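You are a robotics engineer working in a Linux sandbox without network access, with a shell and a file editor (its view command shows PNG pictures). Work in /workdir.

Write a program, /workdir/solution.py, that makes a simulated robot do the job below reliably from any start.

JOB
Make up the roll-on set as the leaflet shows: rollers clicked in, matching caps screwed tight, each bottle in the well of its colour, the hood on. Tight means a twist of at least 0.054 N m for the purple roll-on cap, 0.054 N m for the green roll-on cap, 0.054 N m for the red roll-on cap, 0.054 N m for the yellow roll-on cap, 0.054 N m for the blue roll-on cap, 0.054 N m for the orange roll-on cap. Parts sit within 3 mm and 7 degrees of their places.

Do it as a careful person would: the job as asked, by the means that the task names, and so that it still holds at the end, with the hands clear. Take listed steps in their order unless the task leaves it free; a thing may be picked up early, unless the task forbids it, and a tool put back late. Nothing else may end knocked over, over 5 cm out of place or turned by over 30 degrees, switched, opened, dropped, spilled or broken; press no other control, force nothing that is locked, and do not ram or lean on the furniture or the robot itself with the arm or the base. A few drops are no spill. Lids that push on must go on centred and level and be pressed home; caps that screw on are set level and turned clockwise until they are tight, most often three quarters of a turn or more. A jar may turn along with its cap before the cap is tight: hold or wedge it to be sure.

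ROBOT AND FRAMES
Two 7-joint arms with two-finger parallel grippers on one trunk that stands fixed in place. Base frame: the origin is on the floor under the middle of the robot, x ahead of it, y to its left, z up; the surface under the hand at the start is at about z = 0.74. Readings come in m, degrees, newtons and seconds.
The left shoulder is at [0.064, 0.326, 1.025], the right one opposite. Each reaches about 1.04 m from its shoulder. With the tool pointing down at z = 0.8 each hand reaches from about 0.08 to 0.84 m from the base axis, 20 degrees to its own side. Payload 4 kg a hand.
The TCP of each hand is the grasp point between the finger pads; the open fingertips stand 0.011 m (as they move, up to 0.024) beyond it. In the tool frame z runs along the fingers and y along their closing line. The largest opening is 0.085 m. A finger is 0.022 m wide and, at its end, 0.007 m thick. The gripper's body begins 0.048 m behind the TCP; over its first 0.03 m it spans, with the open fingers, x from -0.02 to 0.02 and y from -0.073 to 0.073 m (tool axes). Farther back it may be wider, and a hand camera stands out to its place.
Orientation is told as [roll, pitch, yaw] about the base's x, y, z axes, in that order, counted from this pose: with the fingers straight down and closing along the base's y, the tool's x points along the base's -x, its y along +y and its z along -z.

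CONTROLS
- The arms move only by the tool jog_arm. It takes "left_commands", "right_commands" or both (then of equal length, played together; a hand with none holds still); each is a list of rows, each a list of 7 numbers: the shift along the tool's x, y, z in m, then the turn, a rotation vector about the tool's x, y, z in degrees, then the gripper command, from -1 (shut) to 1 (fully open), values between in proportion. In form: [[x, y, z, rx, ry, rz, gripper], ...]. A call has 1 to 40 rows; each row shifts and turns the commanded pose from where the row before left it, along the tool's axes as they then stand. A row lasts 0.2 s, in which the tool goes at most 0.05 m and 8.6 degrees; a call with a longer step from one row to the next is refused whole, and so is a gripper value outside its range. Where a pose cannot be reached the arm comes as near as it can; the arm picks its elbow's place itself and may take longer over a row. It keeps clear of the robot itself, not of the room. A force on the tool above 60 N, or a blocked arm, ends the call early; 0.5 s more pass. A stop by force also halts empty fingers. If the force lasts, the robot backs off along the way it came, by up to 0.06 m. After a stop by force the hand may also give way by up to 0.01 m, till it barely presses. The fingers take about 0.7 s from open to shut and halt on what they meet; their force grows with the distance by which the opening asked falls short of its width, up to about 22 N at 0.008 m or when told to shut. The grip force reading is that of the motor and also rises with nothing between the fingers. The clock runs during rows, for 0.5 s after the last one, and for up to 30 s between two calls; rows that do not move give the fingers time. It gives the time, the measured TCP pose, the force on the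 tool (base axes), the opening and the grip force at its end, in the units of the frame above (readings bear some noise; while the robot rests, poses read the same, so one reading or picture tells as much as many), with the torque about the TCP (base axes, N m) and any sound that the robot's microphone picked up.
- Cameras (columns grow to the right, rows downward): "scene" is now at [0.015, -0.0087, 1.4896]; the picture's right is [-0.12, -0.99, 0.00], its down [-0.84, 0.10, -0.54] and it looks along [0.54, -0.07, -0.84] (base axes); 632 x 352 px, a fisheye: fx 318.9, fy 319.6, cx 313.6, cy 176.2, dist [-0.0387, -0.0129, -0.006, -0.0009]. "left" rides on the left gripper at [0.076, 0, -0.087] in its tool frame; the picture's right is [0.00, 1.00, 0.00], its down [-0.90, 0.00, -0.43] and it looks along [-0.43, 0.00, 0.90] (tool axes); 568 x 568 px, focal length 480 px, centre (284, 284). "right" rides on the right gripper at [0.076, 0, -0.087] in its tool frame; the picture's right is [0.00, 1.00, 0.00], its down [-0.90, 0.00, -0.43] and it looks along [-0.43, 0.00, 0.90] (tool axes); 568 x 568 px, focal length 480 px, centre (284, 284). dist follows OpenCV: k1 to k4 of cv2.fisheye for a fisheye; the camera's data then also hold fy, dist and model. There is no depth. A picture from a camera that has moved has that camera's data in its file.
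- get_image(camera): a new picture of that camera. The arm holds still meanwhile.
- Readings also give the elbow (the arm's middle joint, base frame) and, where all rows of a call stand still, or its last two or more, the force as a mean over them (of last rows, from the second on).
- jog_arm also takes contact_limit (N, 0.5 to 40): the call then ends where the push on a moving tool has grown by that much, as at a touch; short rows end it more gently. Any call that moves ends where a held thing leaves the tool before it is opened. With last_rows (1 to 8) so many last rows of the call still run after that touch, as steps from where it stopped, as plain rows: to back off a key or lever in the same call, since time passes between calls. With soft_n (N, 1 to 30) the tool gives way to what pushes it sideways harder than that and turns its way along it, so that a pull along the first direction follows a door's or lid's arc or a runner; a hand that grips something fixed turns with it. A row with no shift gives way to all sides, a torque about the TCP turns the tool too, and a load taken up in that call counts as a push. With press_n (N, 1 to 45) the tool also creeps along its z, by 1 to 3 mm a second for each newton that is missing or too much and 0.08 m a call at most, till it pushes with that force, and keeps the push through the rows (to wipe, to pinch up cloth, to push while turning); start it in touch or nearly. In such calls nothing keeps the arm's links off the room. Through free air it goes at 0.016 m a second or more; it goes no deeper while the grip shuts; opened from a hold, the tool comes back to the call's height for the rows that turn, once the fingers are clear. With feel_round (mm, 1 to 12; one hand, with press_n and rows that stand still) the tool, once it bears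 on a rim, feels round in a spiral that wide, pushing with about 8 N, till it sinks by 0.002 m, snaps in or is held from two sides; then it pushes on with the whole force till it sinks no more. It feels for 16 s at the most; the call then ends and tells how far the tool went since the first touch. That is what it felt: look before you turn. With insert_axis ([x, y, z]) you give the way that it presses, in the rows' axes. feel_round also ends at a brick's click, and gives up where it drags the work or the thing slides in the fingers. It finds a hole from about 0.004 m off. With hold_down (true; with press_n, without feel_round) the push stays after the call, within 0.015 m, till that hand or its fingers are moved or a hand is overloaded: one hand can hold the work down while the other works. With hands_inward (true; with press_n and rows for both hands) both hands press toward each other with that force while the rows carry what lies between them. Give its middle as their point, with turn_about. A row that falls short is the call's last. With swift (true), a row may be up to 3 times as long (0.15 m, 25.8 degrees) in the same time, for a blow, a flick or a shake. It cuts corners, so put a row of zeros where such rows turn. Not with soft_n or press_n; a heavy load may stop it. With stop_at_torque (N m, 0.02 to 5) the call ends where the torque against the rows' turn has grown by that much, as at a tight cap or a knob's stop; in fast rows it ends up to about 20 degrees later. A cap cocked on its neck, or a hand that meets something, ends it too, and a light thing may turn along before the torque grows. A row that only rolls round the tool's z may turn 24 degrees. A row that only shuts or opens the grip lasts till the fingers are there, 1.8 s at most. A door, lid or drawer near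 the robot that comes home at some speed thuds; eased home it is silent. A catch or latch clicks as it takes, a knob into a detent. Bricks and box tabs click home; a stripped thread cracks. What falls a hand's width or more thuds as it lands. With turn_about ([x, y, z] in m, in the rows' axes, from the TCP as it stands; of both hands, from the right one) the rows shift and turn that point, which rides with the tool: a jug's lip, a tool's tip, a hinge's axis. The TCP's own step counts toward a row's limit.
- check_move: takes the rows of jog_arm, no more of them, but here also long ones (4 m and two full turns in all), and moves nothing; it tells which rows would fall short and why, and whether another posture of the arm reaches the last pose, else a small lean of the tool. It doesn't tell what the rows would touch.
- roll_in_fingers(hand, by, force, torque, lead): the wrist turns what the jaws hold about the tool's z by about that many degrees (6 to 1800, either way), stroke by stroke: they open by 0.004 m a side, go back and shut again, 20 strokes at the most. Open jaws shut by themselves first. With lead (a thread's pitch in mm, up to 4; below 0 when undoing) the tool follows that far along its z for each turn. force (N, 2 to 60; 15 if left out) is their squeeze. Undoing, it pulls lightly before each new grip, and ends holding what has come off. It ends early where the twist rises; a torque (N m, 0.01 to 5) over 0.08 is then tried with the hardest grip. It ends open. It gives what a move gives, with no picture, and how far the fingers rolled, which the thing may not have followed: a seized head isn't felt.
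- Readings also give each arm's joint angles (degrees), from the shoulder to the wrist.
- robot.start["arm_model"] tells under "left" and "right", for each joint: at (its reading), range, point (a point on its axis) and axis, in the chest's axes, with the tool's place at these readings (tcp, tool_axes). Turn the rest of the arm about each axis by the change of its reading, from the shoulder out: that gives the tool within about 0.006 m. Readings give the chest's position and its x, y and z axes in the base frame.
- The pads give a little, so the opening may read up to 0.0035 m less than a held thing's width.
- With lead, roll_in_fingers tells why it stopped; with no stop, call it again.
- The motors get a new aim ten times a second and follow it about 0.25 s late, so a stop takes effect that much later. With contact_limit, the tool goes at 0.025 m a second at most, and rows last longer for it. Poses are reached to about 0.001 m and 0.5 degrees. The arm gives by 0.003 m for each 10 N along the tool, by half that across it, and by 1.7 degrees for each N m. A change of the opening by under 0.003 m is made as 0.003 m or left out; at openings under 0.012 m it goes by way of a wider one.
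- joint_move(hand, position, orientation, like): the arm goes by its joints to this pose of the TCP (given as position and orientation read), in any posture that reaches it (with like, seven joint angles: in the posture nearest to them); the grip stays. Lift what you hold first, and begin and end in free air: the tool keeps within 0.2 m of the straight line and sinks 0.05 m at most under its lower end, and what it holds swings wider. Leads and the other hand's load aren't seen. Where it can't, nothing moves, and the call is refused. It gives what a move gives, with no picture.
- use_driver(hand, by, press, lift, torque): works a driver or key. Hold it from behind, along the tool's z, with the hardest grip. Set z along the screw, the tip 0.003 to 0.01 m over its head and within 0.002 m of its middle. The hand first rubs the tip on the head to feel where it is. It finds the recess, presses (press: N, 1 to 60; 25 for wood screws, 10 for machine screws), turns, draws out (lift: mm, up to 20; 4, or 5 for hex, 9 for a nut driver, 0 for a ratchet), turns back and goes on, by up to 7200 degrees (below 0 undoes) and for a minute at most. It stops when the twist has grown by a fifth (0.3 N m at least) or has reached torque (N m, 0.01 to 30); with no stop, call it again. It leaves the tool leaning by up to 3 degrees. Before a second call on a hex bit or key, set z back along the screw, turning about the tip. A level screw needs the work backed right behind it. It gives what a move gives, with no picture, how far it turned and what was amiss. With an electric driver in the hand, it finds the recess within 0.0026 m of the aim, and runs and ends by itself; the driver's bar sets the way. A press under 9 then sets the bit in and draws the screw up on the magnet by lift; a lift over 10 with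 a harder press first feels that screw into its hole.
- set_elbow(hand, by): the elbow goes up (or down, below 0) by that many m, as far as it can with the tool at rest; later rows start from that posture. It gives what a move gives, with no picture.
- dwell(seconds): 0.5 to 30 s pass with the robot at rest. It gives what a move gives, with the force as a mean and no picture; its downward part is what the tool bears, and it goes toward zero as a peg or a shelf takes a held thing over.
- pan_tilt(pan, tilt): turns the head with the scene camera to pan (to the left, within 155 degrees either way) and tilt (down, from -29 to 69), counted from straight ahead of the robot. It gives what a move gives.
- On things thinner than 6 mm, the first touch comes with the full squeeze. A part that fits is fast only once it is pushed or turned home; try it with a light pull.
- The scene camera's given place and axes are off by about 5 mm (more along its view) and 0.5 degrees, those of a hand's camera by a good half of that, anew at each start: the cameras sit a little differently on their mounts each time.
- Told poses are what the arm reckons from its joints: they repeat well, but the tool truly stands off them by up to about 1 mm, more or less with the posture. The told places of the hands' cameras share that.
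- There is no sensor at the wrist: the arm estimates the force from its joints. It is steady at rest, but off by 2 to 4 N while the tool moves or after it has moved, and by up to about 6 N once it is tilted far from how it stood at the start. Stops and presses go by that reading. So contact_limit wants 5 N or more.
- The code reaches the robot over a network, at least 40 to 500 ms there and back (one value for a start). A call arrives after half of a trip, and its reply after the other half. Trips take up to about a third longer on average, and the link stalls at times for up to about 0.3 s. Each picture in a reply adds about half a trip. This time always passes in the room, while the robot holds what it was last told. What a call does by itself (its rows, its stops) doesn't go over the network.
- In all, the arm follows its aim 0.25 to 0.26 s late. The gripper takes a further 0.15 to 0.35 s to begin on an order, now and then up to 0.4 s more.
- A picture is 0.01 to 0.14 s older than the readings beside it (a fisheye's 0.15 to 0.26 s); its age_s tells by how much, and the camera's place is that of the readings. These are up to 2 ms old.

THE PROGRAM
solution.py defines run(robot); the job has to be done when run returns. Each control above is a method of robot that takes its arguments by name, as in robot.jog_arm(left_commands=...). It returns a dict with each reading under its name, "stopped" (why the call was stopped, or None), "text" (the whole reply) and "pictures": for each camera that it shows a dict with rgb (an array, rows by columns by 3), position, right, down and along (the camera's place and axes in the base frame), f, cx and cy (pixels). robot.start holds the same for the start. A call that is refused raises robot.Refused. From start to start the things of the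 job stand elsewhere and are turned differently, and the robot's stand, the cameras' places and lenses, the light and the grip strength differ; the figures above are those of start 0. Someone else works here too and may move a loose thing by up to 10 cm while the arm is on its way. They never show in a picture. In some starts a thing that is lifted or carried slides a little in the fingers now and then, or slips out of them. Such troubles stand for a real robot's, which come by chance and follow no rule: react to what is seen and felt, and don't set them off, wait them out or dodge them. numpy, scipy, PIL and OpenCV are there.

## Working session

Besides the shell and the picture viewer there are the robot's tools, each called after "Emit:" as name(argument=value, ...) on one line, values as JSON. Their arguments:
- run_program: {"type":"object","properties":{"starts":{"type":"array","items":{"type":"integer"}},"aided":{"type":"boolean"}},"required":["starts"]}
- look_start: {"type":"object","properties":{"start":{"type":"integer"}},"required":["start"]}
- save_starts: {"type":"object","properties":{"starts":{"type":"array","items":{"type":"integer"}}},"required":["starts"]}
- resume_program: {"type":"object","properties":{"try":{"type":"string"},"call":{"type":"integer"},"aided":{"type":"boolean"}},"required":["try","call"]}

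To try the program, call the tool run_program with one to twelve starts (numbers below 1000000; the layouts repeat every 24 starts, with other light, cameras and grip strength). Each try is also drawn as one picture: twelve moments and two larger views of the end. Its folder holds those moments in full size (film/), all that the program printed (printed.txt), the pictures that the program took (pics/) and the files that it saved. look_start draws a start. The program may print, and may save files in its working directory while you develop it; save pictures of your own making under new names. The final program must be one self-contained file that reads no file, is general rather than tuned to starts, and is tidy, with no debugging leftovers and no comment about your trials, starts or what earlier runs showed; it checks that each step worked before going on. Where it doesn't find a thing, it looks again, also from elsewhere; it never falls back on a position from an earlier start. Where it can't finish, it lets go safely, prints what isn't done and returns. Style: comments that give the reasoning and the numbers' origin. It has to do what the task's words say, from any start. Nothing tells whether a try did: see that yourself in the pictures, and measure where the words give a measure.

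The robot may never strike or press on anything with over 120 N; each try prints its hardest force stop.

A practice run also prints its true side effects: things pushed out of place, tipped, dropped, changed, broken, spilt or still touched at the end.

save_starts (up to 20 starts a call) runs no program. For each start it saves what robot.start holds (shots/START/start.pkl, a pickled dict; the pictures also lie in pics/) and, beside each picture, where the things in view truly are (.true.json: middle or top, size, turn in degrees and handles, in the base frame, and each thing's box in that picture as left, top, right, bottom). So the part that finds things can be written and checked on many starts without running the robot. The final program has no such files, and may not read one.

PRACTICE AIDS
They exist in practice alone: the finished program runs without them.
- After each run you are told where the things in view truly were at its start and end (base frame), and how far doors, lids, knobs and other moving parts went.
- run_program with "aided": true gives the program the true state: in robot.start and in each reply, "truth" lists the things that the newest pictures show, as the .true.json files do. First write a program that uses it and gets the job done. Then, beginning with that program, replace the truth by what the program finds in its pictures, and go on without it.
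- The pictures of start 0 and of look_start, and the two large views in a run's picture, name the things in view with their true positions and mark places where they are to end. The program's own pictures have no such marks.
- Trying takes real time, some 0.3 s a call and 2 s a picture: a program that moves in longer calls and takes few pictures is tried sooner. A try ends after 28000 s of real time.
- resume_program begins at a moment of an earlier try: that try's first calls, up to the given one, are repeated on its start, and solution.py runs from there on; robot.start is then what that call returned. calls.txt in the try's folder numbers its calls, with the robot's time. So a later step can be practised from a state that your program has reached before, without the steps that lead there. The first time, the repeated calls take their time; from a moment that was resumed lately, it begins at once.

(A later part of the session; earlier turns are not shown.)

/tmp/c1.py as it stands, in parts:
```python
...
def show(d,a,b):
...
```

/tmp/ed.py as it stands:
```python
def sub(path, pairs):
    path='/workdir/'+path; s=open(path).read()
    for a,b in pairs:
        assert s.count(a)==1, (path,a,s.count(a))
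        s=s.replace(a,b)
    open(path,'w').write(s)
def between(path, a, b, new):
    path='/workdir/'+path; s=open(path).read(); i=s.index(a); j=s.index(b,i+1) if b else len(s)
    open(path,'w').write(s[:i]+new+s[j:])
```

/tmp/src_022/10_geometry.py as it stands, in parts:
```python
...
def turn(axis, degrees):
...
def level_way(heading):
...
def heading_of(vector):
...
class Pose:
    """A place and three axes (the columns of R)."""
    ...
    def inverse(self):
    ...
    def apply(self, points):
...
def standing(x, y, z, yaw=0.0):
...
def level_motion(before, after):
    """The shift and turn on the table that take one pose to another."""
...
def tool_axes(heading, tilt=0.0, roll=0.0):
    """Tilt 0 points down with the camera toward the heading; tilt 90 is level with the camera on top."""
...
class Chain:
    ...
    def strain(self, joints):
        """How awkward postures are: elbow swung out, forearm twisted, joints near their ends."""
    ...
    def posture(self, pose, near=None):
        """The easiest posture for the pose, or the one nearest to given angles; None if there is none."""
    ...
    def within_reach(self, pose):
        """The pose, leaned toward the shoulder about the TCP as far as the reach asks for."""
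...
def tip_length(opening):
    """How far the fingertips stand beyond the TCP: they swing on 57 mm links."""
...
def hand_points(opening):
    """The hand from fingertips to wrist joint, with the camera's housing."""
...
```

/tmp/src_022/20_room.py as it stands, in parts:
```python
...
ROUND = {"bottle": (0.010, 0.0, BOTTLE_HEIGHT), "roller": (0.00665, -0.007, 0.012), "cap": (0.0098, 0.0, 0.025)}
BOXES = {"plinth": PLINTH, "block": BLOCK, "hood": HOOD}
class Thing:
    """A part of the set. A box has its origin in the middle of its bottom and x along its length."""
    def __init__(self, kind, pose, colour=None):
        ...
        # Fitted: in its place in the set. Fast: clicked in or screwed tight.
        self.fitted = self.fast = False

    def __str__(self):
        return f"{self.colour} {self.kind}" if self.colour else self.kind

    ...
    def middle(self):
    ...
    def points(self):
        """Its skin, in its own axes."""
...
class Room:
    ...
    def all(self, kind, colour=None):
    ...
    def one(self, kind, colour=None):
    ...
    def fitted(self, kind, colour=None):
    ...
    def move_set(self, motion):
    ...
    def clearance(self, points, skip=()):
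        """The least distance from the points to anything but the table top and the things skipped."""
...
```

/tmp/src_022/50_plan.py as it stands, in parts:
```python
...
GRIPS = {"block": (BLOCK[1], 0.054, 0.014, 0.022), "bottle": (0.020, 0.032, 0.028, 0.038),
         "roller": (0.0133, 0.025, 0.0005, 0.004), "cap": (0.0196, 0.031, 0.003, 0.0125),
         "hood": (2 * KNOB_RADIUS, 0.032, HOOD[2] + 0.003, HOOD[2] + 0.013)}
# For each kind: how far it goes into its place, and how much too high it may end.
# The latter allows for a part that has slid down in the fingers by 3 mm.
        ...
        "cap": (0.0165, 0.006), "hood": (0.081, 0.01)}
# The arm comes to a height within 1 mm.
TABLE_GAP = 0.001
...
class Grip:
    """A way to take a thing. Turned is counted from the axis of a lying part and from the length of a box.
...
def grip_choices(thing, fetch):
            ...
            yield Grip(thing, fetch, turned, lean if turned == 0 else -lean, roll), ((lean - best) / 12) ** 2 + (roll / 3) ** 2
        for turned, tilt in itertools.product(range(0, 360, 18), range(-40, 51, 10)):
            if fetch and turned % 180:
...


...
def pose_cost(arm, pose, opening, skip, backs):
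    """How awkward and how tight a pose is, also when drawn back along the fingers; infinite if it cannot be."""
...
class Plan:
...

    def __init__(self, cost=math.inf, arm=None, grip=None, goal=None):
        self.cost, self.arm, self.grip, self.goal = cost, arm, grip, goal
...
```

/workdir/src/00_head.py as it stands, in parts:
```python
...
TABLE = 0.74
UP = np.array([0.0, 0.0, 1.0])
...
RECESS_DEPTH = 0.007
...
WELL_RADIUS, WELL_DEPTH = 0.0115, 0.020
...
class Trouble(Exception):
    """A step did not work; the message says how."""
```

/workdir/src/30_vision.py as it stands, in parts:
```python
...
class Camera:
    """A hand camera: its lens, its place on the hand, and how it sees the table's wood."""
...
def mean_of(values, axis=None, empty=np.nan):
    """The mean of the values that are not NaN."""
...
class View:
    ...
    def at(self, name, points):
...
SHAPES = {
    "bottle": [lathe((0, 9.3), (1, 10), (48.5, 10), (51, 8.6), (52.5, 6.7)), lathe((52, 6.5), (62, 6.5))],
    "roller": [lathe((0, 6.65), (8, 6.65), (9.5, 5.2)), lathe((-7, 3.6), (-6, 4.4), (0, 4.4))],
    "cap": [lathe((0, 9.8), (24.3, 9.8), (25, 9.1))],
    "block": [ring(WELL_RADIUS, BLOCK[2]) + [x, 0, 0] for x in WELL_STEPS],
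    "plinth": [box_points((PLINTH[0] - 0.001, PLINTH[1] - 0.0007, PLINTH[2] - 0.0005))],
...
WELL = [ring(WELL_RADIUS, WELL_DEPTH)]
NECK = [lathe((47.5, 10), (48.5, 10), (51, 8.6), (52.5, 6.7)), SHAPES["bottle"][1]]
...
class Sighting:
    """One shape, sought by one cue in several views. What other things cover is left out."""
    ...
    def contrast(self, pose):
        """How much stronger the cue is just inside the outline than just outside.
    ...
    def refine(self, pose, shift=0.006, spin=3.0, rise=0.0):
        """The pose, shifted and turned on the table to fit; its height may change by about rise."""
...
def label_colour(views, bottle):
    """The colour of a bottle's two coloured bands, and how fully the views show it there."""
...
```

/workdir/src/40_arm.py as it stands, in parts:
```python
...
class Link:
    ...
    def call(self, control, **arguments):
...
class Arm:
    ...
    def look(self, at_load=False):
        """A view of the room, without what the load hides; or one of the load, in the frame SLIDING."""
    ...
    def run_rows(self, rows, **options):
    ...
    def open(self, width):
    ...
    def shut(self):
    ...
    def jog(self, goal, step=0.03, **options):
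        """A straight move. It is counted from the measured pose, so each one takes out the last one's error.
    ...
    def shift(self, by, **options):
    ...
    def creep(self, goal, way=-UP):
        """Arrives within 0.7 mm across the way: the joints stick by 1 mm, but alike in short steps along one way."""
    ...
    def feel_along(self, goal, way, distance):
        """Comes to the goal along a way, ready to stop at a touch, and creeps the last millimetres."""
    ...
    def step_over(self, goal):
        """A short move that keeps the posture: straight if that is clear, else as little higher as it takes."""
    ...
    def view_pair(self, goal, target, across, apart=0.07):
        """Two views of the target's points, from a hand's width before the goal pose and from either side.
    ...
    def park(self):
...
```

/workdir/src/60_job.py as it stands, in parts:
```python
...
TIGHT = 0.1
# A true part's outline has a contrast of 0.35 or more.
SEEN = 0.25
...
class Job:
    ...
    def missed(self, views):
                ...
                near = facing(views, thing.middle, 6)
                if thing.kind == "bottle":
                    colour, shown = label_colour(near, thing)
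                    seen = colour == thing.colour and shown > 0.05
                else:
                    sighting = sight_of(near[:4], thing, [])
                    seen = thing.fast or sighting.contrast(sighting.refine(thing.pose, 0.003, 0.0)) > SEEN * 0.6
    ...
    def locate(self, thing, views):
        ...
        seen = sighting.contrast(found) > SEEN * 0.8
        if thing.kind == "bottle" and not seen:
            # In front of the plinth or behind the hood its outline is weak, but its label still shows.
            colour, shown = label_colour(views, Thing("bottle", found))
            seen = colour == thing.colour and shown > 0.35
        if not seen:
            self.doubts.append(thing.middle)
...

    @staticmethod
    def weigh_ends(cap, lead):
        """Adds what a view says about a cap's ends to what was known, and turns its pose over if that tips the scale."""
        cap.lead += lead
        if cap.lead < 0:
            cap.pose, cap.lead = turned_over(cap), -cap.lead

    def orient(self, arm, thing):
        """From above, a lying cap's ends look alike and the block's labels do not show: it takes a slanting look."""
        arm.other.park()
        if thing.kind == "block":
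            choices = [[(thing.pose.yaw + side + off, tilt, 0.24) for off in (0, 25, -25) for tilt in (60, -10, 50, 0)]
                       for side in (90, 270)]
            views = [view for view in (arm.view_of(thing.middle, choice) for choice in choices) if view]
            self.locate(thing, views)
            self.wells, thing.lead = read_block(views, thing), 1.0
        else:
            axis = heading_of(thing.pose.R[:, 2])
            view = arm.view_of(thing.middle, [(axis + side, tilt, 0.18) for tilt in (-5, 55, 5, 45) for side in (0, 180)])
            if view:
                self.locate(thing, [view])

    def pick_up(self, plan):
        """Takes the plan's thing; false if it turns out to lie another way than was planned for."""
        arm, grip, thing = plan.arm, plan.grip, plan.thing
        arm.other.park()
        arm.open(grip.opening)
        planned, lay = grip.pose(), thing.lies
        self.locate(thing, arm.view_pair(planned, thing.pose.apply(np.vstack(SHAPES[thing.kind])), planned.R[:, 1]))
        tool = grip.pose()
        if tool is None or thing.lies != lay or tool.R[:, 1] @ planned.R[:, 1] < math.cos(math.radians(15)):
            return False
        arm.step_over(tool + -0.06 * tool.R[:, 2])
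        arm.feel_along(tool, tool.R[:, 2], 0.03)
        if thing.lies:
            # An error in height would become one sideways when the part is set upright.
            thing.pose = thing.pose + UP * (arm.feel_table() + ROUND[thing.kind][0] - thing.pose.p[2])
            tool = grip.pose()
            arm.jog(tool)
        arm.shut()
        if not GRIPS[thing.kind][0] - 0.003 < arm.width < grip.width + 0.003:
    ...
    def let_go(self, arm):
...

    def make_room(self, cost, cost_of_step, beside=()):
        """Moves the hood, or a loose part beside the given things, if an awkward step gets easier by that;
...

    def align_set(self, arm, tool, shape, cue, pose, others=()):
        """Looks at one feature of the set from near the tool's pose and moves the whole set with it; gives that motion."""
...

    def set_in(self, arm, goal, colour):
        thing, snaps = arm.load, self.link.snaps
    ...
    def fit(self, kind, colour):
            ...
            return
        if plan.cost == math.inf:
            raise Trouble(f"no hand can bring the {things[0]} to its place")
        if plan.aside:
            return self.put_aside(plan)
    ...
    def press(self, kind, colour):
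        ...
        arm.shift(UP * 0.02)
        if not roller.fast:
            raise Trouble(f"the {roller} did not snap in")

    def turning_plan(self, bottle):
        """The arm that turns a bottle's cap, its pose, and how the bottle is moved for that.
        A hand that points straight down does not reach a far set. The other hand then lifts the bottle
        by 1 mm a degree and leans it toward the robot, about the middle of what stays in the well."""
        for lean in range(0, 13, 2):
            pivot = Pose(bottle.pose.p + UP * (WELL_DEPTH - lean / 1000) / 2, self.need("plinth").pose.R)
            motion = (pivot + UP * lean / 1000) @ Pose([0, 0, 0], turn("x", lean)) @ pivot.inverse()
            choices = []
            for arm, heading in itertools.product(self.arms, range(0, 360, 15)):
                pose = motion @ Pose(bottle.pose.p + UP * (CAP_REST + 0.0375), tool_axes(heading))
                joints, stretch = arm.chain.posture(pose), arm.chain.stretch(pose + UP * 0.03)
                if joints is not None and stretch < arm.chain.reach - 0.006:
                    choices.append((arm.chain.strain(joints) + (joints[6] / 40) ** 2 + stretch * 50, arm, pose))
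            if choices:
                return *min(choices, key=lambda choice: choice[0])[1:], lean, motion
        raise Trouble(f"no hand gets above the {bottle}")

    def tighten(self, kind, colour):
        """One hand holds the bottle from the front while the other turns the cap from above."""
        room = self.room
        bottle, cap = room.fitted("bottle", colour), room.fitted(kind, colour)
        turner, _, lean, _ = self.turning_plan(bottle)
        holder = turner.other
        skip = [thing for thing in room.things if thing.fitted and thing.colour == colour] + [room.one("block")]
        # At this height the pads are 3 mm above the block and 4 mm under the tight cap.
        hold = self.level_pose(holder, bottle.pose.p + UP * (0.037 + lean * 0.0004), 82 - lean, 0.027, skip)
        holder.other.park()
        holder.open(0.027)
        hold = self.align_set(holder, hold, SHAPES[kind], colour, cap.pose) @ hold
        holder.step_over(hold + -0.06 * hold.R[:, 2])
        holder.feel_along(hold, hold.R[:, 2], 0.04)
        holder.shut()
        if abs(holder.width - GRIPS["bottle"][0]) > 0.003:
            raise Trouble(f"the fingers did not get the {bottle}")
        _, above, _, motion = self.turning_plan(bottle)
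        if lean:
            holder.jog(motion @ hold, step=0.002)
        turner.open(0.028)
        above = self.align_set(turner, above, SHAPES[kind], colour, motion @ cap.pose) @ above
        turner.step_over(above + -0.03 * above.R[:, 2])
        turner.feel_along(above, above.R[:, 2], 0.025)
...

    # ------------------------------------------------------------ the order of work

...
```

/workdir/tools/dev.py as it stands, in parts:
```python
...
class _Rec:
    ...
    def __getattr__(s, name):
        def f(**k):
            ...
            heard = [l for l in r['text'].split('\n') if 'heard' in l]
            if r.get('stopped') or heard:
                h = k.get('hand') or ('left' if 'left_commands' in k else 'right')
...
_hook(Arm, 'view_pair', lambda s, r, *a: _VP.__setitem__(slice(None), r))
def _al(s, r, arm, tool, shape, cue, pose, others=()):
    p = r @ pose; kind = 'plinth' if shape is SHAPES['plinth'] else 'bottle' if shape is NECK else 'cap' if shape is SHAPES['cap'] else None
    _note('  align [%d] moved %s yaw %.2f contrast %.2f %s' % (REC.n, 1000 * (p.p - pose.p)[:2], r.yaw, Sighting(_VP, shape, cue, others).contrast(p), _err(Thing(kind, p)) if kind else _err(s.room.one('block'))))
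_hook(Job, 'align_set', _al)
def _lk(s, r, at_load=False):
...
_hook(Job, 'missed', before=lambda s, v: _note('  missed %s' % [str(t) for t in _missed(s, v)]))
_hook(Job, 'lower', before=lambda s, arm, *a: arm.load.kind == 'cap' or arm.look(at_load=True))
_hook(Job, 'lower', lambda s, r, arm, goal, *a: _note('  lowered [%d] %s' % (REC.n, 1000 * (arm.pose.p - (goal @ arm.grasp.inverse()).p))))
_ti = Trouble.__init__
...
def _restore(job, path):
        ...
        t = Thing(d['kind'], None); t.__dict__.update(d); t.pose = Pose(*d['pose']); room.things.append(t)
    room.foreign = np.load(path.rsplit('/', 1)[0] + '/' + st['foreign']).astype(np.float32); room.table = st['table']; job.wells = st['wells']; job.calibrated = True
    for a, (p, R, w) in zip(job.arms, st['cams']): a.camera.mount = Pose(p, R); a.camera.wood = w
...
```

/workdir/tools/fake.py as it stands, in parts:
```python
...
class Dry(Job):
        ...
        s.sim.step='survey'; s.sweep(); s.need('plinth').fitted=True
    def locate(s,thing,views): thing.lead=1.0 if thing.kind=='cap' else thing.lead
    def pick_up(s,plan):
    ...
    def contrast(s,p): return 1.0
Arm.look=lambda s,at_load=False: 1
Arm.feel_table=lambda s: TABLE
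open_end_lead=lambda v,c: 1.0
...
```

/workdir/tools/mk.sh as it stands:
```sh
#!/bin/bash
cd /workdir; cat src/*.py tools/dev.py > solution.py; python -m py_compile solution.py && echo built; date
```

```bash
cd /workdir; cat > /tmp/e2.py <<'E'
exec(open('/tmp/ed.py').read())
J='src/60_job.py'; P='src/50_plan.py'
between(P,'# For each kind: how far it goes into its place','# The arm comes to a height','''# For each kind: how far it goes into its place, how much too high it ends at the most when it is in,
# and the same for a part that has slid down in the fingers.
FITS = {"block": (RECESS_DEPTH, 0.0027, 0.0055), "bottle": (WELL_DEPTH, 0.012, 0.012), "roller": (0.007, 0.0037, 0.0057),
        "cap": (0.0165, 0.003, 0.008), "hood": (0.081, 0.01, 0.01)}
# Where a part is tried, in steps of 1.2 mm (about its play): ahead, and along the closing line. The pads
# centre it on that line, so it is more likely to be off ahead.
SEARCH = ((0, 0), (1, 0), (-1, 0), (0, 1), (0, -1), (-2, 0), (2, 0), (1, 1), (-1, -1), (1, -1), (-1, 1), (-3, 0), (3, 0))
''')
sub(J,[('''# A true part's outline''','''# A bottle is lifted this far in its well while its cap is turned: the fingers, 9 mm down on the cap,
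# then pass over the caps beside it.
LIFT, CAP_GRIP = 0.015, 0.009
# A true part's outline''')])
between(J,'    def align_set(self','    def set_in(self','''    @staticmethod
    def sight(arm, tool, shape, cue, pose, others=(), rise=0.0005):
        """Looks at one feature of the set from near the tool's pose; gives the feature's pose."""
        whole = shape is SHAPES["plinth"]
        across, apart = (pose.R @ [0.8, 0.6, 0], 0.14) if whole else (tool.R[:, 1], 0.07)
        sighting = Sighting(arm.view_pair(tool, pose.apply(np.vstack(shape)), across, apart), shape, cue, others)
        found = sighting.refine(pose, 0.007, 3.0 * whole, rise)
        if sighting.contrast(found) < SEEN * 0.6:
            raise Trouble("the set is not where it was")
        return found

    def align_set(self, arm, tool, shape, cue, pose, others=()):
        """Moves the whole set with one feature that is seen from close by; gives that motion."""
        motion = level_motion(pose, self.sight(arm, tool, shape, cue, pose, others))
        self.room.move_set(motion)
        return motion

    def aim_ahead(self, plan):
        """The block and the hood hide the plinth's ends from the hand that holds them, so it looks beforehand.
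        Both ends show only to a camera that faces across the plinth."""
        plinth = self.need("plinth")
        plan.arm.other.park()
        hover = Pose([*plinth.pose.p[:2], TABLE + 0.11], tool_axes(plinth.pose.yaw + 90, 15))
        plan.goal = self.align_set(plan.arm, hover, SHAPES["plinth"], "walnut", plinth.pose, self.besides(plinth)) @ plan.goal

    def aim(self, arm, goal, colour):
        """Looks at the place that the load goes to; gives the goal as it is seen now."""
        room, kind = self.room, arm.load.kind
        tool = goal @ arm.grasp.inverse() + UP * FITS[kind][0]
        if kind == "bottle":
            return self.align_set(arm, tool, WELL, "dark", goal, [t for t in room.all("bottle") if t.fitted]) @ goal
        if kind in ROUND:
            return self.align_set(arm, tool, NECK, "dark", room.fitted("bottle", colour).pose, room.all("roller", colour)) @ goal
        plinth = room.one("plinth")
        views = arm.view_pair(tool, plinth.pose.apply(plinth.points()), goal.R[:, 1], 0.12)
        if kind == "block":
            shown = Sighting(views, SHAPES["plinth"], "walnut", self.besides(plinth)).contrast(plinth.pose)
        else:
            # Through the hood, the caps show better than the plinth.
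            shown = mean_of(np.array([view.at(cap.colour, cap.middle[None]) for cap in room.all("cap") for view in views]), empty=1.0)
        if shown < SEEN * 0.6:
            raise Trouble("the set is not where it was")
        return goal

    @staticmethod
    def touch_down(arm, tool, entry, low_enough):
        """Lowers the load till it touches, and gives how far above the tool's pose that is.
        The force reading is rough, so a touch that is too high counts only if it comes twice."""
        arm.creep(tool + UP * (entry + 0.003))
        for _ in range(2):
            arm.jog(tool + -0.004 * UP, step=0.002, contact_limit=6)
            if arm.pose.p[2] - tool.p[2] < low_enough:
                break
        return arm.pose.p[2] - tool.p[2]

    def lower(self, arm, goal):
        """Sets the load in. Where it ends too high, it is tried again further and further to each side,
        and a box also turned a little. If it ends only a little too high wherever it is tried, it is in."""
        entry, sure, likely = FITS[arm.load.kind]
        tool = goal @ arm.grasp.inverse()
        aside = level_way(heading_of(tool.R[:, 1])) * 0.0012
        tools = [tool + np.cross(aside, UP) * ahead + aside * sideways for ahead, sideways in SEARCH]
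        if arm.load.kind in BOXES:
            # This turn moves its ends by one step.
            tools[5:5] = [Pose(tool.p, turn("z", angle) @ tool.R) for angle in (0.6, -0.6, 1.2, -1.2)]
        heights = []
        for trial in tools:
            heights.append(self.touch_down(arm, trial, entry, sure))
            if heights[-1] < sure:
                return
            arm.shift(UP * 0.008, step=0.004)
            if len(heights) >= 7 and min(heights) < likely:
                if self.touch_down(arm, tools[np.argmin(heights)], entry, likely) < likely:
                    return
                break
        arm.jog(Pose(arm.pose.p * [1, 1, 0] + UP * (tool.p[2] + entry + 0.012), tool.R), step=0.01)
        raise Trouble(f"the {arm.load} does not go in")

''')
sub(J,[('''        if plan.cost == math.inf:
            raise Trouble(f"no hand can bring the {things[0]} to its place")
''','''        if plan.cost == math.inf:
            return self.drag(things[-1])
'''),
('''    def make_room(self, cost,''','''    def drag(self, thing):
        """A lying part that no grip gets at is drawn 5 cm along its axis, under the edge of the shut fingertips.
        That edge lies across the part, which would else roll out from under it."""
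        best = (math.inf,)
        top = thing.pose.apply(UP * GRIPS[thing.kind][3]) + UP * GRIPS[thing.kind][0] / 2
        for arm, way, turned, tilt in itertools.product(self.arms, (0.05, -0.05), (0, 25, -25, 50, -50, 180, 155, -155, 130, -130),
                                                        (0, 20, 40, 55) if thing.lies else ()):
            axes, pull = tool_axes(heading_of(thing.pose.R[:, 2]) + turned, tilt), thing.pose.R[:, 2] * way
            tool = Pose(top - axes @ [-0.011 * (tilt > 0), 0, tip_length(0.0)], axes)
            room = min(self.room.clearance(thing.pose.apply(thing.points()) + pull * share, [thing]) for share in (0.5, 1))
            cost = max(pose_cost(arm, tool + pull * share, 0.0, [thing], (0.0, 0.06)) for share in (0, 0.5, 1)) - 300 * room
            if cost < best[0] and room > 0.003:
                best = cost, arm, tool, pull
        if best[0] == math.inf:
            raise Trouble(f"no hand can bring the {thing} to its place")
        _, arm, tool, pull = best
        arm.other.park()
        arm.shut()
        before = thing.pose
        self.locate(thing, arm.view_pair(tool, before.apply(np.vstack(SHAPES[thing.kind])), tool.R[:, 1]))
        tool = tool + (thing.pose.p - before.p)
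        arm.step_over(tool + -0.06 * tool.R[:, 2])
        arm.feel_along(tool + UP * 0.006, tool.R[:, 2], 0.03)
        for _ in range(2):
            arm.jog(tool + -0.002 * UP, step=0.001, contact_limit=5)
        # The arm gives by 2 to 3 mm under the 8 N that the fingertips are to press with.
        arm.run_rows([[*tool.R.T @ move, 0, 0, 0] for move in [-0.002 * UP] + [pull / 20] * 20 + [UP * 0.005] * 4])
        thing.pose = thing.pose + pull

    def make_room(self, cost,''')])
between(J,'    def turning_plan(self, bottle):','    # ------------------------------------------------------------ the order of work','''    def turning_plan(self, bottle):
        """The arm that turns a bottle's cap, its pose, and how the other hand moves the bottle for that.
        A hand that points straight down does not reach a far set, so the lifted bottle is then leaned
        toward the robot, about the middle of what stays in the well."""
        pivot = Pose(bottle.pose.p + UP * (WELL_DEPTH - LIFT) / 2, self.need("plinth").pose.R)
        height = CAP_REST + ROUND["cap"][2] - CAP_GRIP + tip_length(GRIPS["cap"][0])
        for lean in range(0, 17, 2):
            motion = (pivot + UP * LIFT) @ Pose([0, 0, 0], turn("x", lean)) @ pivot.inverse()
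            choices = []
            for arm, heading in itertools.product(self.arms, range(0, 360, 15)):
                pose = motion @ Pose(bottle.pose.p + UP * height, tool_axes(heading))
                joints, stretch = arm.chain.posture(pose), arm.chain.stretch(pose + UP * 0.03)
                if joints is not None and stretch < arm.chain.reach - 0.006:
                    choices.append((arm.chain.strain(joints) + (joints[6] / 40) ** 2 + stretch * 50, arm, pose))
            if choices:
                return *min(choices, key=lambda choice: choice[0])[1:], lean, motion
        raise Trouble(f"no hand gets above the {bottle}")

    def screw(self, arm, tool, cap, rest):
        """Turns a cap till it is tight. The tool's pose is the one for a cap that still rests on its thread."""
        arm.open(0.028)
        expected = rest + -cap.sunk * rest.R[:, 2]
        grip = tool + (self.sight(arm, tool, SHAPES["cap"], cap.colour, expected, rise=0.004).p - rest.p)
        arm.step_over(grip + -0.03 * grip.R[:, 2])
        arm.feel_along(grip, grip.R[:, 2], 0.025)
        if cap.cocked:
            self.link.call("roll_in_fingers", hand=arm.name, by=-360, force=15, lead=-THREAD_PITCH)
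        # The first stop may be a catch in the thread; a second one at once shows that the cap is fast.
        stops = 0
        for _ in range(6):
            stopped = self.link.call("roll_in_fingers", hand=arm.name, by=360, force=15, torque=TIGHT, lead=THREAD_PITCH)["stopped"]
            stops = stops + 1 if "torque" in (stopped or "") else 0
            if stops == 2 or stopped and not stops:
                break
        arm.order = arm.width
        arm.jog(arm.chain.within_reach(arm.pose + -0.04 * grip.R[:, 2]), step=0.01)
        # A cap that is fast too high up is cocked. One that seems too low has slid down with
        # its bottle, and the other hand's pads may have pinched it.
        tight = rest + -CAP_TRAVEL * rest.R[:, 2]
        above = (self.sight(arm, tool, SHAPES["cap"], cap.colour, tight, rise=0.004).p - tight.p) @ rest.R[:, 2]
        cap.sunk = CAP_TRAVEL - np.clip(above, 0, CAP_TRAVEL)
        cap.cocked = stops == 2 and above > CAP_TRAVEL / 2
        if stops < 2 or abs(above) > CAP_TRAVEL / 2:
            raise Trouble(f"the {cap} does not come tight")

    def tighten(self, kind, colour):
        """One hand holds the bottle from the front while the other turns the cap from above."""
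        room = self.room
        bottle, cap = room.fitted("bottle", colour), room.fitted(kind, colour)
        turner, _, lean, _ = self.turning_plan(bottle)
        holder = turner.other
        skip = [thing for thing in room.things if thing.fitted and thing.colour == colour] + [room.one("block")]
        # At this height the pads are 3 mm above the block and 4 mm under the tight cap. The hand points down
        # by 8 degrees to clear the table, or so that the lean brings it to nearly level.
        hold = self.level_pose(holder, bottle.pose.p + UP * (0.036 + lean * 0.0001), min(82, 88 - lean), 0.027, skip)
        turner.park()
        holder.open(0.027)
        hold = self.align_set(holder, hold, SHAPES[kind], colour, cap.pose) @ hold
        holder.step_over(hold + -0.06 * hold.R[:, 2])
        holder.feel_along(hold, hold.R[:, 2], 0.04)
        holder.shut()
        if abs(holder.width - GRIPS["bottle"][0]) > 0.003:
            raise Trouble(f"the fingers did not get the {bottle}")
        _, above, _, motion = self.turning_plan(bottle)
        try:
            holder.jog(hold + UP * LIFT * 0.8, step=0.003)
            for _ in range(2):
                holder.jog(motion @ hold, step=0.002)
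            self.screw(turner, above, cap, motion @ self.seat(kind, colour))
            cap.fast = True
        finally:
            cap.pose = self.seat(kind, colour) + -UP * (CAP_TRAVEL if cap.fast else cap.sunk)
            turner.park()
            holder.jog(hold + UP * LIFT * 0.8, step=0.002)
            for _ in range(2):
                holder.jog(hold, step=0.002, contact_limit=6)
            self.let_go(holder)

''')
sub('src/20_room.py',[('''        self.fitted = self.fast = False
''','''        self.fitted = self.fast = False
        # For a cap: how far it is screwed down, and whether it has jammed on the way.
        self.sunk, self.cocked = 0.0, False
''')])
sub(J,[('''        if not roller.fast:
            raise Trouble(f"the {roller} did not snap in")''','''        if not roller.fast:
            raise Trouble(f"the {roller} did not snap in")''')])
E
python /tmp/e2.py; grep -n "cost == math.inf" -B6 -A8 src/60_job.py | sed -n 1,60p
```

```text
411-            raise Trouble(f"the {Thing(kind, None, colour)} is nowhere to be seen")
412-        if things[0].lead < 0.1 and (kind == "block" or kind == "cap" and things[0].lies):
413-            self.orient(self.arms[int(things[0].middle[1] < 0)], things[0])
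414-        plan = self.plan_fit(things, goals, below)
415-        if kind != "hood" and self.make_room(plan.cost, lambda: self.plan_fit(things, goals, below).cost, things):
416-            return
417:        if plan.cost == math.inf:
418-            return self.drag(things[-1])
419-        if plan.aside:
420-            return self.put_aside(plan)
421-        if kind in BOXES:
422-            self.aim_ahead(plan)
423-        if self.pick_up(plan):
424-            self.set_in(plan.arm, self.aim(plan.arm, plan.goal, colour), colour)
425-
```

```bash
cd /workdir; cat > /tmp/ev2.py <<'E'
exec(open('/workdir/tools/off.py').read())
import re
M=pickle.load(open('/tmp/mounts.pkl','rb')); R=collections.defaultdict(list); wrong=[]; shown=[]
for d in sys.argv[1:]:
    job=restore(d,0); step=None
    for a in job.arms: a.camera.mount=Pose(*M[d,a.name])+[0.0004,0,0.0007]
    for l in open(f'runs/{d}/notes.txt'):
        if l[0]!=' ': step=l.split()[:3]
        m=re.match(r'  (align|locate) \[(\d+)\]',l)
        if not m or step[0]=='survey': continue
        n=int(m[2])
        if m[1]=='locate' and 'bottle' in l: what='bottle'; key=l.split()[2]+' .*bottle'
        elif m[1]=='align' and step[0]=='tighten': what='cap'; key=step[2]+' roll-on cap'
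        else: continue
        V=views_before(job,n,2); a=V[0].arm
        T=[t for v in V for t in v.truth if re.match(key,t['name'])]
        if not T or V[1].arm is not a: continue
        c=np.array(T[0]['centre'])
        if what=='bottle':
            col,s=label_colour(V,Thing('bottle',standing(c[0],c[1],TABLE))); shown.append(round(float(s),2))
            if col!=l.split()[2]: wrong.append((d,n,col,s))
        elif abs(V[0].tool.R[2,2])>0.6:
            pose=standing(c[0],c[1],c[2]-0.0125); sg=Sighting(V,SHAPES['cap'],step[2])
            R[d].append([1000*(sg.refine(pose+UP*e,0.007,0.0,0.004).p[2]-pose.p[2]) for e in (-0.007,-0.004,0,0.004,0.007)])
np.set_printoptions(precision=1)
print(wrong,sorted(shown))
for k in R: print(k,np.array(R[k]).tolist().__len__(),np.mean(R[k],0),np.std(R[k],0),np.abs(R[k]).max(0))
E
time OMP_NUM_THREADS=1 python /tmp/ev2.py 022_start2 022_start3 022_start4 022_start8 022_start9 022_start11 021_start10 021_start5 021_start6
```

```text
[('022_start11', 312, 'purple', np.float64(0.0)), ('022_start11', 371, 'purple', np.float64(0.0)), ('021_start6', 360, 'purple', np.float64(0.0))] [0.0, 0.0, 0.0, 0.0, 0.11, 0.12, 0.14, 0.18, 0.21, 0.22, 0.22, 0.23, 0.23, 0.25, 0.26, 0.26, 0.26, 0.26, 0.27, 0.27, 0.27, 0.28, 0.29, 0.31, 0.31, 0.31, 0.32, 0.33, 0.36, 0.43, 0.45, 0.5, 0.52, 0.58, 0.6, 0.6, 0.61, 0.61, 0.63, 0.68, 0.68, 0.69, 0.7, 0.74, 0.75, 0.75, 0.76, 0.78, 0.79, 0.79, 0.83, 0.84, 0.85, 0.86]
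022_start2 7 [-0.9 -0.8 -0.7 -0.5 -0.4] [1.3 1.3 1.2 1.1 1.1] [3.6 3.4 3.2 2.5 2.4]
022_start3 6 [-1.1 -1.1 -1.  -0.9 -0.8] [0.4 0.4 0.4 0.4 0.4] [1.7 1.7 1.4 1.3 1.2]
022_start4 6 [-1.6 -1.6 -1.4 -1.3 -1.2] [0.8 0.8 0.7 0.7 0.7] [2.5 2.4 2.2 2.1 2. ]
022_start9 6 [-0.6 -0.5 -0.3 -0.2 -0.1] [1.1 1.1 1.1 1.1 1. ] [2.4 2.4 2.2 2.1 1.9]
022_start11 6 [-1.3 -1.2 -1.1 -0.8 -0.7] [0.6 0.6 0.7 0.8 0.8] [2.  1.9 1.9 1.7 1.6]
021_start5 1 [-2.  -1.9 -1.8 -1.7 -1.6] [0. 0. 0. 0. 0.] [2.  1.9 1.8 1.7 1.6]
real	0m29.851s
user	0m12.184s
sys	0m17.422s
```

```bash
cd /workdir; cat > /tmp/e3.py <<'E'
exec(open('/tmp/ed.py').read())
J='src/60_job.py'
sub(J,[('''        if thing.kind == "bottle" and not seen:
            # In front of the plinth or behind the hood its outline is weak, but its label still shows.
            colour, shown = label_colour(views, Thing("bottle", found))
            seen = colour == thing.colour and shown > 0.35
''','''        if thing.kind == "bottle":
            # In front of the plinth or behind the hood its outline is weak; from straight above its label does not show.
            colour, shown = label_colour(views, Thing("bottle", found))
            seen = seen or shown > 0.35 if colour == thing.colour else seen and shown < 0.1
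'''),
('''        arm.open(0.028)
        expected = rest + -cap.sunk * rest.R[:, 2]
        grip = tool + (self.sight(arm, tool, SHAPES["cap"], cap.colour, expected, rise=0.004).p - rest.p)
''','''        def seen_at(sunk):
            # From above, its rounded edge makes a cap seem 1 mm lower than it is.
            return self.sight(arm, tool, SHAPES["cap"], cap.colour, rest + -sunk * axis, rise=0.004).p + 0.001 * axis

        axis = rest.R[:, 2]
        arm.open(0.028)
        grip = tool + (seen_at(cap.sunk) - rest.p)
'''),
('''        tight = rest + -CAP_TRAVEL * rest.R[:, 2]
        above = (self.sight(arm, tool, SHAPES["cap"], cap.colour, tight, rise=0.004).p - tight.p) @ rest.R[:, 2]
        cap.sunk = CAP_TRAVEL - np.clip(above, 0, CAP_TRAVEL)
        cap.cocked = stops == 2 and above > CAP_TRAVEL / 2
        if stops < 2 or abs(above) > CAP_TRAVEL / 2:
''','''        # The height is seen within 1 mm; one that stays the same try after try is more and more likely to be right.
        above, allowed = CAP_TRAVEL + (seen_at(CAP_TRAVEL) - rest.p) @ axis, 0.0027 + self.shake * 0.0003
        cap.sunk = CAP_TRAVEL - np.clip(above, 0, CAP_TRAVEL)
        cap.cocked = stops == 2 and above > allowed
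        if stops < 2 or abs(above) > allowed:
''')])
sub('tools/fake.py',[("Arm.look=lambda s,at_load=False: 1\n","class DV:\n    def __init__(s,*a): pass\n    def at(s,*a): return np.ones(1)\nView=DV; Arm.look=lambda s,at_load=False: DV(); Arm.picture=lambda s: 0; calibrate=lambda c,s: 0; Camera.blind0=Camera.blind\n"),
("    def locate(s,thing,views)","    def drag(s,t): s.moves.append('DRAG '); s.sim.width=0; Job.drag(s,t)\n    def locate(s,thing,views)")])
sub('tools/dev.py',[("""def _al(s, r, arm, tool, shape, cue, pose, others=()):
    p = r @ pose; kind""","""def _al(arm, tool, shape, cue, pose, others=(), rise=0.0005):
    p = _sight(arm, tool, shape, cue, pose, others, rise); r = level_motion(pose, p); kind"""),
("""1000 * (p.p - pose.p)[:2], r.yaw, Sighting(_VP, shape, cue, others).contrast(p), _err(Thing(kind, p)) if kind else _err(s.room.one('block'))))
_hook(Job, 'align_set', _al)""","""1000 * (p.p - pose.p), r.yaw, Sighting(_VP, shape, cue, others).contrast(p), _err(Thing(kind, p)) if kind else _err(arm.room.one('block'), r @ arm.room.one('block').pose)))
    return p
_sight = Job.sight; Job.sight = staticmethod(_al)"""),
("; job.calibrated = True",""),
("_hook(Job, 'lower', before=lambda s, arm, *a: arm.load.kind == 'cap' or arm.look(at_load=True))\n","_td = Job.touch_down\ndef _tdn(arm, tool, *a):\n    r = _td(arm, tool, *a); _note('  down [%d] %.1f' % (REC.n, 1000 * r)); return r\nJob.touch_down = staticmethod(_tdn)\n_hook(Job, 'drag', before=lambda s, t: _note('  DRAG %s' % t))\n"),
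("            if r.get('stopped') or heard:","            if r.get('stopped') and (k.get('contact_limit') or 9) > 6 or heard or name == 'roll_in_fingers':"),
])
E
python /tmp/e3.py; export OMP_NUM_THREADS=1; (python tools/fake.py 0 1 2 3 4 5 > /tmp/f1.txt 2>&1 &  python tools/fake.py 6 7 8 9 10 11 > /tmp/f2.txt 2>&1; wait); cat /tmp/f1.txt /tmp/f2.txt | cut -c1-330
```

```text
0 set(0.64,0.03) FAIL 52s 754 aside: roller>DRAG DRAG DRAG DRAG DRAG DRAG  worst 4.2 fit roller blue | arms 0.210 fit roller purple  ['fit roller orange: no hand can bring the roller to its place']
1 set(0.70,-0.07) OK 54s 1046 aside: hood>orange ca> worst 10.1 fit cap orange | arms 0.028 tighten purple {'unreach fit cap orange let_go': 1} 
2 set(0.68,-0.04) OK 41s 983 aside:  worst 8.9 fit roller orange | arms 0.028 tighten purple  
3 set(0.64,-0.08) OK 55s 1005 aside: roller> worst 8.8 fit roller blue | arms 0.028 tighten green {'unreach fit cap blue step_over': 1} 
4 set(0.60,-0.09) OK 54s 1039 aside: roller>roller> worst 9.7 fit roller orange | arms 0.029 tighten yellow  
5 set(0.63,0.00) OK 68s 1043 aside: roller>red cap> worst 5.5 fit cap red | arms 0.028 tighten purple  
6 set(0.73,-0.07) OK 41s 1006 aside: roller> worst 9.8 fit roller orange | arms 0.027 tighten purple  
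7 set(0.62,0.01) OK 76s 1114 aside: roller>roller>hood>roller>red cap> worst 9.6 fit roller blue | arms 0.028 tighten orange  
8 set(0.69,0.02) OK 52s 1048 aside: hood>roller> worst 5.3 fit roller orange | arms 0.028 tighten yellow  
9 set(0.63,-0.16) OK 86s 1057 aside: hood>roller>roller> worst 8.4 fit roller orange | arms 0.029 tighten purple {'unreach fit cap yellow step_over': 1} 
10 set(0.62,-0.09) OK 59s 999 aside: roller> worst 8.6 fit roller orange | arms 0.029 tighten green  
11 set(0.67,-0.12) OK 47s 969 aside:  worst 6.7 fit roller orange | arms 0.029 tighten purple  
```

```bash
cd /workdir; cat > /tmp/dg.py <<'E'
exec(open('/workdir/tools/off.py').read())
job=restore('021_start0',200); room=job.room
thing=min(room.all('roller'),key=lambda t:np.linalg.norm(t.middle-[0.783,-0.24,0.747])); room.things=[t for t in room.things if t is thing or t.kind!='roller']
top = thing.pose.apply(UP * GRIPS[thing.kind][3]) + UP * GRIPS[thing.kind][0] / 2
pull=thing.pose.R[:,2]*-0.05
print([room.clearance(thing.pose.apply(thing.points()) + pull * s, [thing]) for s in (0,0.5,1)])
for arm in job.arms:
  for turned in (0,25,40,50,60,75):
    row=[]
    for tilt in (20,30,40,50,60):
        axes=tool_axes(heading_of(thing.pose.R[:, 2]) + turned, tilt); tool = Pose(top - axes @ [-0.011, 0, tip_length(0.0)], axes)
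        row.append('%s'%[('%.0f'%(1000*room.clearance((tool+pull*s).apply(hand_points(0.0)),[thing])) if arm.chain.posture(tool+pull*s) is not None else 'x') for s in (0,1)])
    print(arm.name,turned,*row)
E
python /tmp/dg.py
```

```text
[np.float32(0.012079984), np.float32(0.0060331207), np.float32(0.0041169776)]
left 0 ['x', 'x'] ['x', 'x'] ['x', 'x'] ['x', 'x'] ['x', 'x']
left 25 ['x', 'x'] ['x', 'x'] ['x', '-3'] ['-3', '-9'] ['-18', '-18']
left 40 ['x', 'x'] ['x', 'x'] ['-2', '-2'] ['-2', '-6'] ['-3', '-15']
left 50 ['x', 'x'] ['x', 'x'] ['-3', '-2'] ['-2', '-10'] ['6', '-17']
left 60 ['x', 'x'] ['x', 'x'] ['-3', '-2'] ['5', '-11'] ['10', '-17']
left 75 ['x', 'x'] ['x', 'x'] ['-3', '-2'] ['-1', '-2'] ['1', '-2']
right 0 ['x', 'x'] ['x', 'x'] ['x', 'x'] ['x', 'x'] ['x', 'x']
right 25 ['-3', '-3'] ['-3', '-3'] ['-3', '-3'] ['-3', 'x'] ['-18', 'x']
right 40 ['-3', '-3'] ['-3', '-3'] ['-2', '-2'] ['-2', '-6'] ['-3', '-15']
right 50 ['-3', '-3'] ['-3', '-3'] ['-3', '-2'] ['-2', '-10'] ['6', '-17']
right 60 ['-3', '-3'] ['-3', '-3'] ['-3', '-2'] ['5', '-11'] ['10', '-17']
right 75 ['-3', '-3'] ['-3', '-3'] ['-3', '-2'] ['-1', '-2'] ['1', '-2']
```

```bash
cd /workdir; cat > /tmp/dg.py <<'E'
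exec(open('/workdir/tools/off.py').read())
job=restore('021_start0',200); room=job.room
thing=min(room.all('roller'),key=lambda t:np.linalg.norm(t.middle-[0.783,-0.24,0.747])); room.things=[t for t in room.things if t is thing or t.kind not in ('roller','hood')]
top = thing.pose.apply(UP * GRIPS[thing.kind][3]) + UP * GRIPS[thing.kind][0] / 2
pull=thing.pose.R[:,2]*-0.05
for arm in job.arms:
  for turned in (25,40,50,60,75,90):
    row=[]
    for tilt in (-20,-30,-40,40,50,60,70):
        axes=tool_axes(heading_of(thing.pose.R[:, 2]) + turned+180*(tilt<0), tilt); tool = Pose(top - axes @ [-0.011*np.sign(tilt), 0, tip_length(0.0)], axes)
        row.append('%10s'%'/'.join([('%.0f'%(1000*room.clearance((tool+pull*s).apply(hand_points(0.0)),[thing])) if arm.chain.posture(tool+pull*s) is not None else 'x') for s in (0,0.5,1)]))
    print(arm.name,turned,*row)
E
python /tmp/dg.py
```

```text
left 25      x/x/x      x/x/x     x/x/-3     x/x/-3   -3/-3/-3   -3/-3/-3   -3/-3/-3
left 40      x/x/x      x/x/x   -1/-2/-2   -2/-2/-2   -2/-1/-2   -1/-1/-2     -2/3/0
left 50      x/x/x      x/x/x   -0/-2/-2   -3/-2/-2   -2/-1/-2     6/5/-2     11/9/0
left 60      x/x/x      x/x/x   -1/-2/-2   -3/-2/-2     5/5/-1    10/8/-2     12/8/1
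left 75      x/x/x      x/x/x    -3/3/-2    -3/0/-2    -1/5/-2     1/7/-2      4/8/2
left 90      x/x/x      x/x/x     x/x/-2     x/x/-2     x/3/-2    -3/6/-0     -3/8/3
right 25   -3/-3/-3   -3/-3/-3   -3/-3/-3   -3/-3/-3    -3/-3/x    -3/-3/x     -3/x/x
right 40   -3/-3/-3   -2/-2/-3   -1/-2/-2   -2/-2/-2   -2/-1/-2   -1/-1/-2     -2/3/0
right 50   -3/-3/-3   -2/-2/-3   -0/-2/-2   -3/-2/-2   -2/-1/-2     6/5/-2     11/9/0
right 60   -3/-3/-3   -3/-2/-3   -1/-2/-2   -3/-2/-2     5/5/-1    10/8/-2     12/8/1
right 75   -3/-3/-3   -3/-2/-3    -3/3/-2    -3/0/-2    -1/5/-2     1/7/-2      4/8/2
right 90   -3/-3/-3   -3/-3/-2   -3/-3/-2   -3/-3/-2    -3/3/-2    -3/6/-0     -3/8/3
```

```bash
cd /workdir; cat > /tmp/dg2.py <<'E'
exec(open('/workdir/tools/off.py').read())
for d in ('021_start0','020_start0'):
  job=restore(d,200); room=job.room
  thing=min(room.all('roller'),key=lambda t:np.linalg.norm(t.middle-[0.783,-0.24,0.747])); room.things=[t for t in room.things if t is thing or t.kind not in ('roller','hood')]
  arm=job.arms[1]; print(thing.middle,heading_of(thing.pose.R[:,2]))
  for turned in (36,45,54,63,72,81,90):
    row=[]
    for tilt in (40,50,60,65,70,75):
        g=Grip(thing,True,turned,tilt); tool=g.pose()
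        if tool is None: row.append('     -'); continue
        pts=hand_points(g.opening); c=[room.clearance(tool.apply(pts[m]),[thing]) for m in ((pts[:,2]>-0.017)&(pts[:,1]>0),(pts[:,2]>-0.017)&(pts[:,1]<0),pts[:,2]<=-0.017)]
        row.append('%10s'%('/'.join('%.0f'%(1000*x) for x in c)+'x'*(arm.chain.posture(tool) is None)))
    print(turned,*row)
E
python /tmp/dg2.py
```

```text
[ 0.7832 -0.2405  0.7467] -93.40088774031668
36    1/-3/-2    1/-3/-2    2/-3/-2    2/-3/-2    2/-3/-3    2/-3/-3
45   -2/-3/-2   -1/-3/-2    0/-3/-1    0/-3/-2    0/-3/-0     0/-3/1
54   -3/-3/-3   -3/-3/-1    -1/-3/4    -1/-3/7    -1/-3/9    -1/-3/3
63   -3/-3/-3   -3/-3/-3    -3/-3/3    -3/-3/4    -3/-3/4   -3/-3/-1
72   -3/-3/-3   -3/-3/-3   -3/-3/-3   -3/-2/-1   -3/-3/-3   -3/-3/-3
81   -3/-1/-3   -3/-1/-3    -3/0/-3    -3/1/-3    -3/0/-3    -3/0/-3
90    -3/2/-3    -3/3/-3    -3/4/-3    -3/4/-3    -3/4/-3    -3/4/-3
[ 0.7829 -0.2404  0.7467] -92.9312288624361
36    1/-3/-3    1/-3/-3    2/-3/-3    2/-3/-3    2/-3/-3    2/-3/-3
45   -3/-3/-3   -0/-3/-3    0/-3/-3    0/-3/-1     0/-3/0     0/-3/2
54   -3/-3/-3   -3/-3/-0    -1/-3/5    -1/-2/8    -1/-2/9    -1/-2/3
63   -3/-3/-3   -3/-1/-3    -3/-0/3     -3/0/4     -3/0/4    -3/0/-1
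72    -3/1/-3    -3/2/-3    -3/3/-3    -3/3/-1    -3/3/-3    -3/3/-3
81    -3/4/-3    -3/5/-3    -3/6/-3    -3/6/-3    -3/6/-3    -3/6/-3
90    -3/7/-3    -3/8/-3    -3/9/-3    -3/9/-3    -3/9/-3    -3/9/-3
```

```bash
cd /workdir; cat > /tmp/e4.py <<'E'
exec(open('/tmp/ed.py').read())
J='src/60_job.py'; P='src/50_plan.py'
sub(P,[('itertools.product(range(0, 360, 18), range(-40, 51, 10))','itertools.product(range(0, 360, 18), range(-40, 71, 10))'),
('''    def __init__(self, cost=math.inf, arm=None, grip=None, goal=None):''','''    def __init__(self, cost=math.inf, arm=None, grip=None, goal=None):''')])
open('/workdir/'+P,'a').write('''

def plan_drag(arms, thing):
    """Cost, arm, tool pose and pull for drawing a lying part 25 mm along its axis, under the edge of the shut fingertips.
    That edge lies across the part, which would else roll out from under it. More room at the end costs less."""
    best = math.inf, None, None, None
    top = thing.pose.apply(UP * GRIPS[thing.kind][3]) + UP * GRIPS[thing.kind][0] / 2
    for arm, pull in itertools.product(arms, np.outer((0.025, -0.025), thing.pose.R[:, 2]) if thing.lies else ()):
        room = arm.room.clearance(thing.pose.apply(thing.points()) + pull, [thing])
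        for end, turned, tilt in itertools.product((0, 180), range(-60, 61, 20), (0, 20, 40, 60, 70) if room > 0.003 else ()):
            axes = tool_axes(heading_of(thing.pose.R[:, 2]) + end + turned, tilt)
            tool = Pose(top - axes @ [-0.011 * (tilt > 0), 0, tip_length(0.0)], axes)
            cost = max(pose_cost(arm, pose, 0.0, [thing], (0.0, 0.06)) for pose in (tool, tool + pull)) + max(0, 0.03 - room) * 100
            if cost < best[0]:
                best = cost, arm, tool, pull
    return best
''')
between(J,'    def drag(self, thing):','''        arm.other.park()
        arm.shut()
        before''','''    def drag(self, thing):
        """Draws a part out of a corner where no grip gets at it."""
        cost, arm, tool, pull = plan_drag(self.arms, thing)
        if self.make_room(cost, lambda: plan_drag(self.arms, thing)[0]):
            return
        if cost == math.inf:
            raise Trouble(f"no hand can bring the {thing} to its place")
''')
sub(J,[('[pull / 20] * 20','[pull / 12] * 12')])
E
python /tmp/e4.py;  export OMP_NUM_THREADS=1; python tools/fake.py 0 | cut -c1-330
```

```text
0 set(0.64,0.03) FAIL 109s 715 aside: roller>DRAG hood>DRAG DRAG DRAG DRAG DRAG DRAG DRAG DRAG DRAG DRAG DRAG DRAG DRAG DRAG DRAG  worst 4.2 fit roller blue | arms 0.210 fit roller purple  
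```

```bash
cd /workdir; cat > /tmp/dg3.py <<'E'
exec(open('/workdir/tools/fake.py').read().split("if __name__")[0]); print=_print
things,foreign,table,start=ROOMS[0]; job=Job(FakeRobot(start)); room=job.room; room.foreign,room.table=foreign,table
room.things=[Thing(k,Pose(p,R),c) for k,c,p,R in things if k in('plinth','roller')]
thing=min(room.all('roller'),key=lambda t:np.linalg.norm(t.middle-[0.783,-0.24,0.747])); room.things=[thing,room.one('plinth')]
H=(foreign<=0).sum(2)*5
for x in range(118,98,-1): print(int(1000*(0.22+x*0.005)),*['%3d'%H[x,y] for y in range(100,74,-2)])
arm=job.arms[1]; p0=thing.pose
for dy in (0,0.025,0.05,0.075):
  thing.pose=p0+p0.R[:,2]*-dy; print(thing.middle,plan_drag(job.arms,thing)[::3])
  for turned in (72,90,108):
    row=[]
    for tilt in (40,50,60,70):
        g=Grip(thing,True,turned,tilt); tool=g.pose()
        if tool is None: row.append('     -'); continue
        pts=hand_points(g.opening); c=[room.clearance(tool.apply(pts[m]),[thing]) for m in ((pts[:,2]>-0.017)&(pts[:,1]>0),(pts[:,2]>-0.017)&(pts[:,1]<0),pts[:,2]<=-0.017)]
        row.append('%16s'%('/'.join('%.0f'%(1000*x) for x in c)+' %.0f'%pose_cost(arm,tool,g.opening,[thing],(0,0.025,0.06))))
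    print(turned,*row)
  pl=job.plan_aside(thing); print('aside',pl.cost)
E
python /tmp/dg3.py
```

```text
809  50  50  50  50  50  50  50  50  50  50  50 255 255
804  35  35  35  35  35  35  35  35  35  35  35 245 245
799  25  25  25  25  25  25  25  25  25  25  25 230 230
795   0   0   0   0   0   0   0   0   0   0   0 215 215
790   0   0   0   0   0   0   0   0   0   0   0 200 200
785   0   0   0   0   0   0   0   0   0   0   0 190 190
780   0   0   0   0   0   0   0   0   0   0   0 175 175
775   0   0   0   0   0   0   0   0   0   0   0 160 160
770   0   0   0   0   0   0   0   0   0   0   0 145 145
765   0   0   0   0   0   0   0   0   0   0   0 135 135
760   0   0   0   0   0   0   0   0   0   0   0 120 120
755   0   0   0   0   0   0   0   0   0   0   0 105 105
750   0   0   0   0   0   0   0   0   0   0   0  90  90
745   0   0   0   0   0   0   0   0   0   0   0  80  80
740   0   0   0   0   0   0   0   0   0   0   0  65  65
735   0   0   0   0   0   0   0   0   0   0   0  50  50
730   0   0   0   0   0   0   0   0   0   0   0  35  35
725   0   0   0   0   0   0   0   0   0   0   0  25  25
720   0   0   0   0   0   0   0   0   0   0   0   0   0
715   0   0   0   0   0   0   0   0   0   0   0   0   0
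[ 0.783  -0.2365  0.7467] (np.float64(6.800169207346363), array([ 0.0018,  0.0249, -0.    ]))
72     -2/-2/-2 inf     -2/-2/-2 inf     -2/-2/-2 inf     -2/-2/-2 inf
90     -2/-2/-2 inf     -2/-2/-2 inf     -2/-1/-2 inf     -2/-1/-2 inf
108      -2/3/-2 inf      -2/4/-2 inf      -2/4/-2 inf      -2/5/-2 inf
aside inf
[ 0.7848 -0.2115  0.7467] (np.float64(6.619550682794971), array([-0.0018, -0.0249,  0.    ]))
72       4/-2/1 inf      5/-2/13 inf       6/-2/6 inf      6/-2/-0 inf
90     -2/-2/-2 inf     -1/-2/-2 inf      -0/-2/3 inf      -1/-2/0 inf
108      -2/1/-2 inf      -2/2/-2 inf      -2/3/-2 inf      -2/3/-2 inf
aside inf
[ 0.7866 -0.1866  0.7467] (np.float64(8.75702515789238), array([-0.0018, -0.0249,  0.    ]))
72      2/-2/18 inf      3/-2/24 inf      4/-2/11 inf       4/-2/2 inf
90     -2/-2/14 inf     -2/-2/15 inf      -2/-2/6 inf      -2/-2/4 inf
108     -2/-1/-1 inf      -2/0/-1 inf      -2/1/-2 inf      -2/1/-2 inf
aside inf
[ 0.7884 -0.1617  0.7467] (np.float64(9.999855733730309), array([-0.0018, -0.0249,  0.    ]))
72      0/-2/19 inf      1/-2/26 inf      2/-2/16 inf      2/-2/13 inf
90     -2/-2/31 inf     -2/-2/24 inf      -2/-2/2 inf      -2/-2/3 inf
108     -2/-2/23 inf     -2/-2/22 inf      -2/-1/3 inf      -2/-1/3 inf
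aside inf
```

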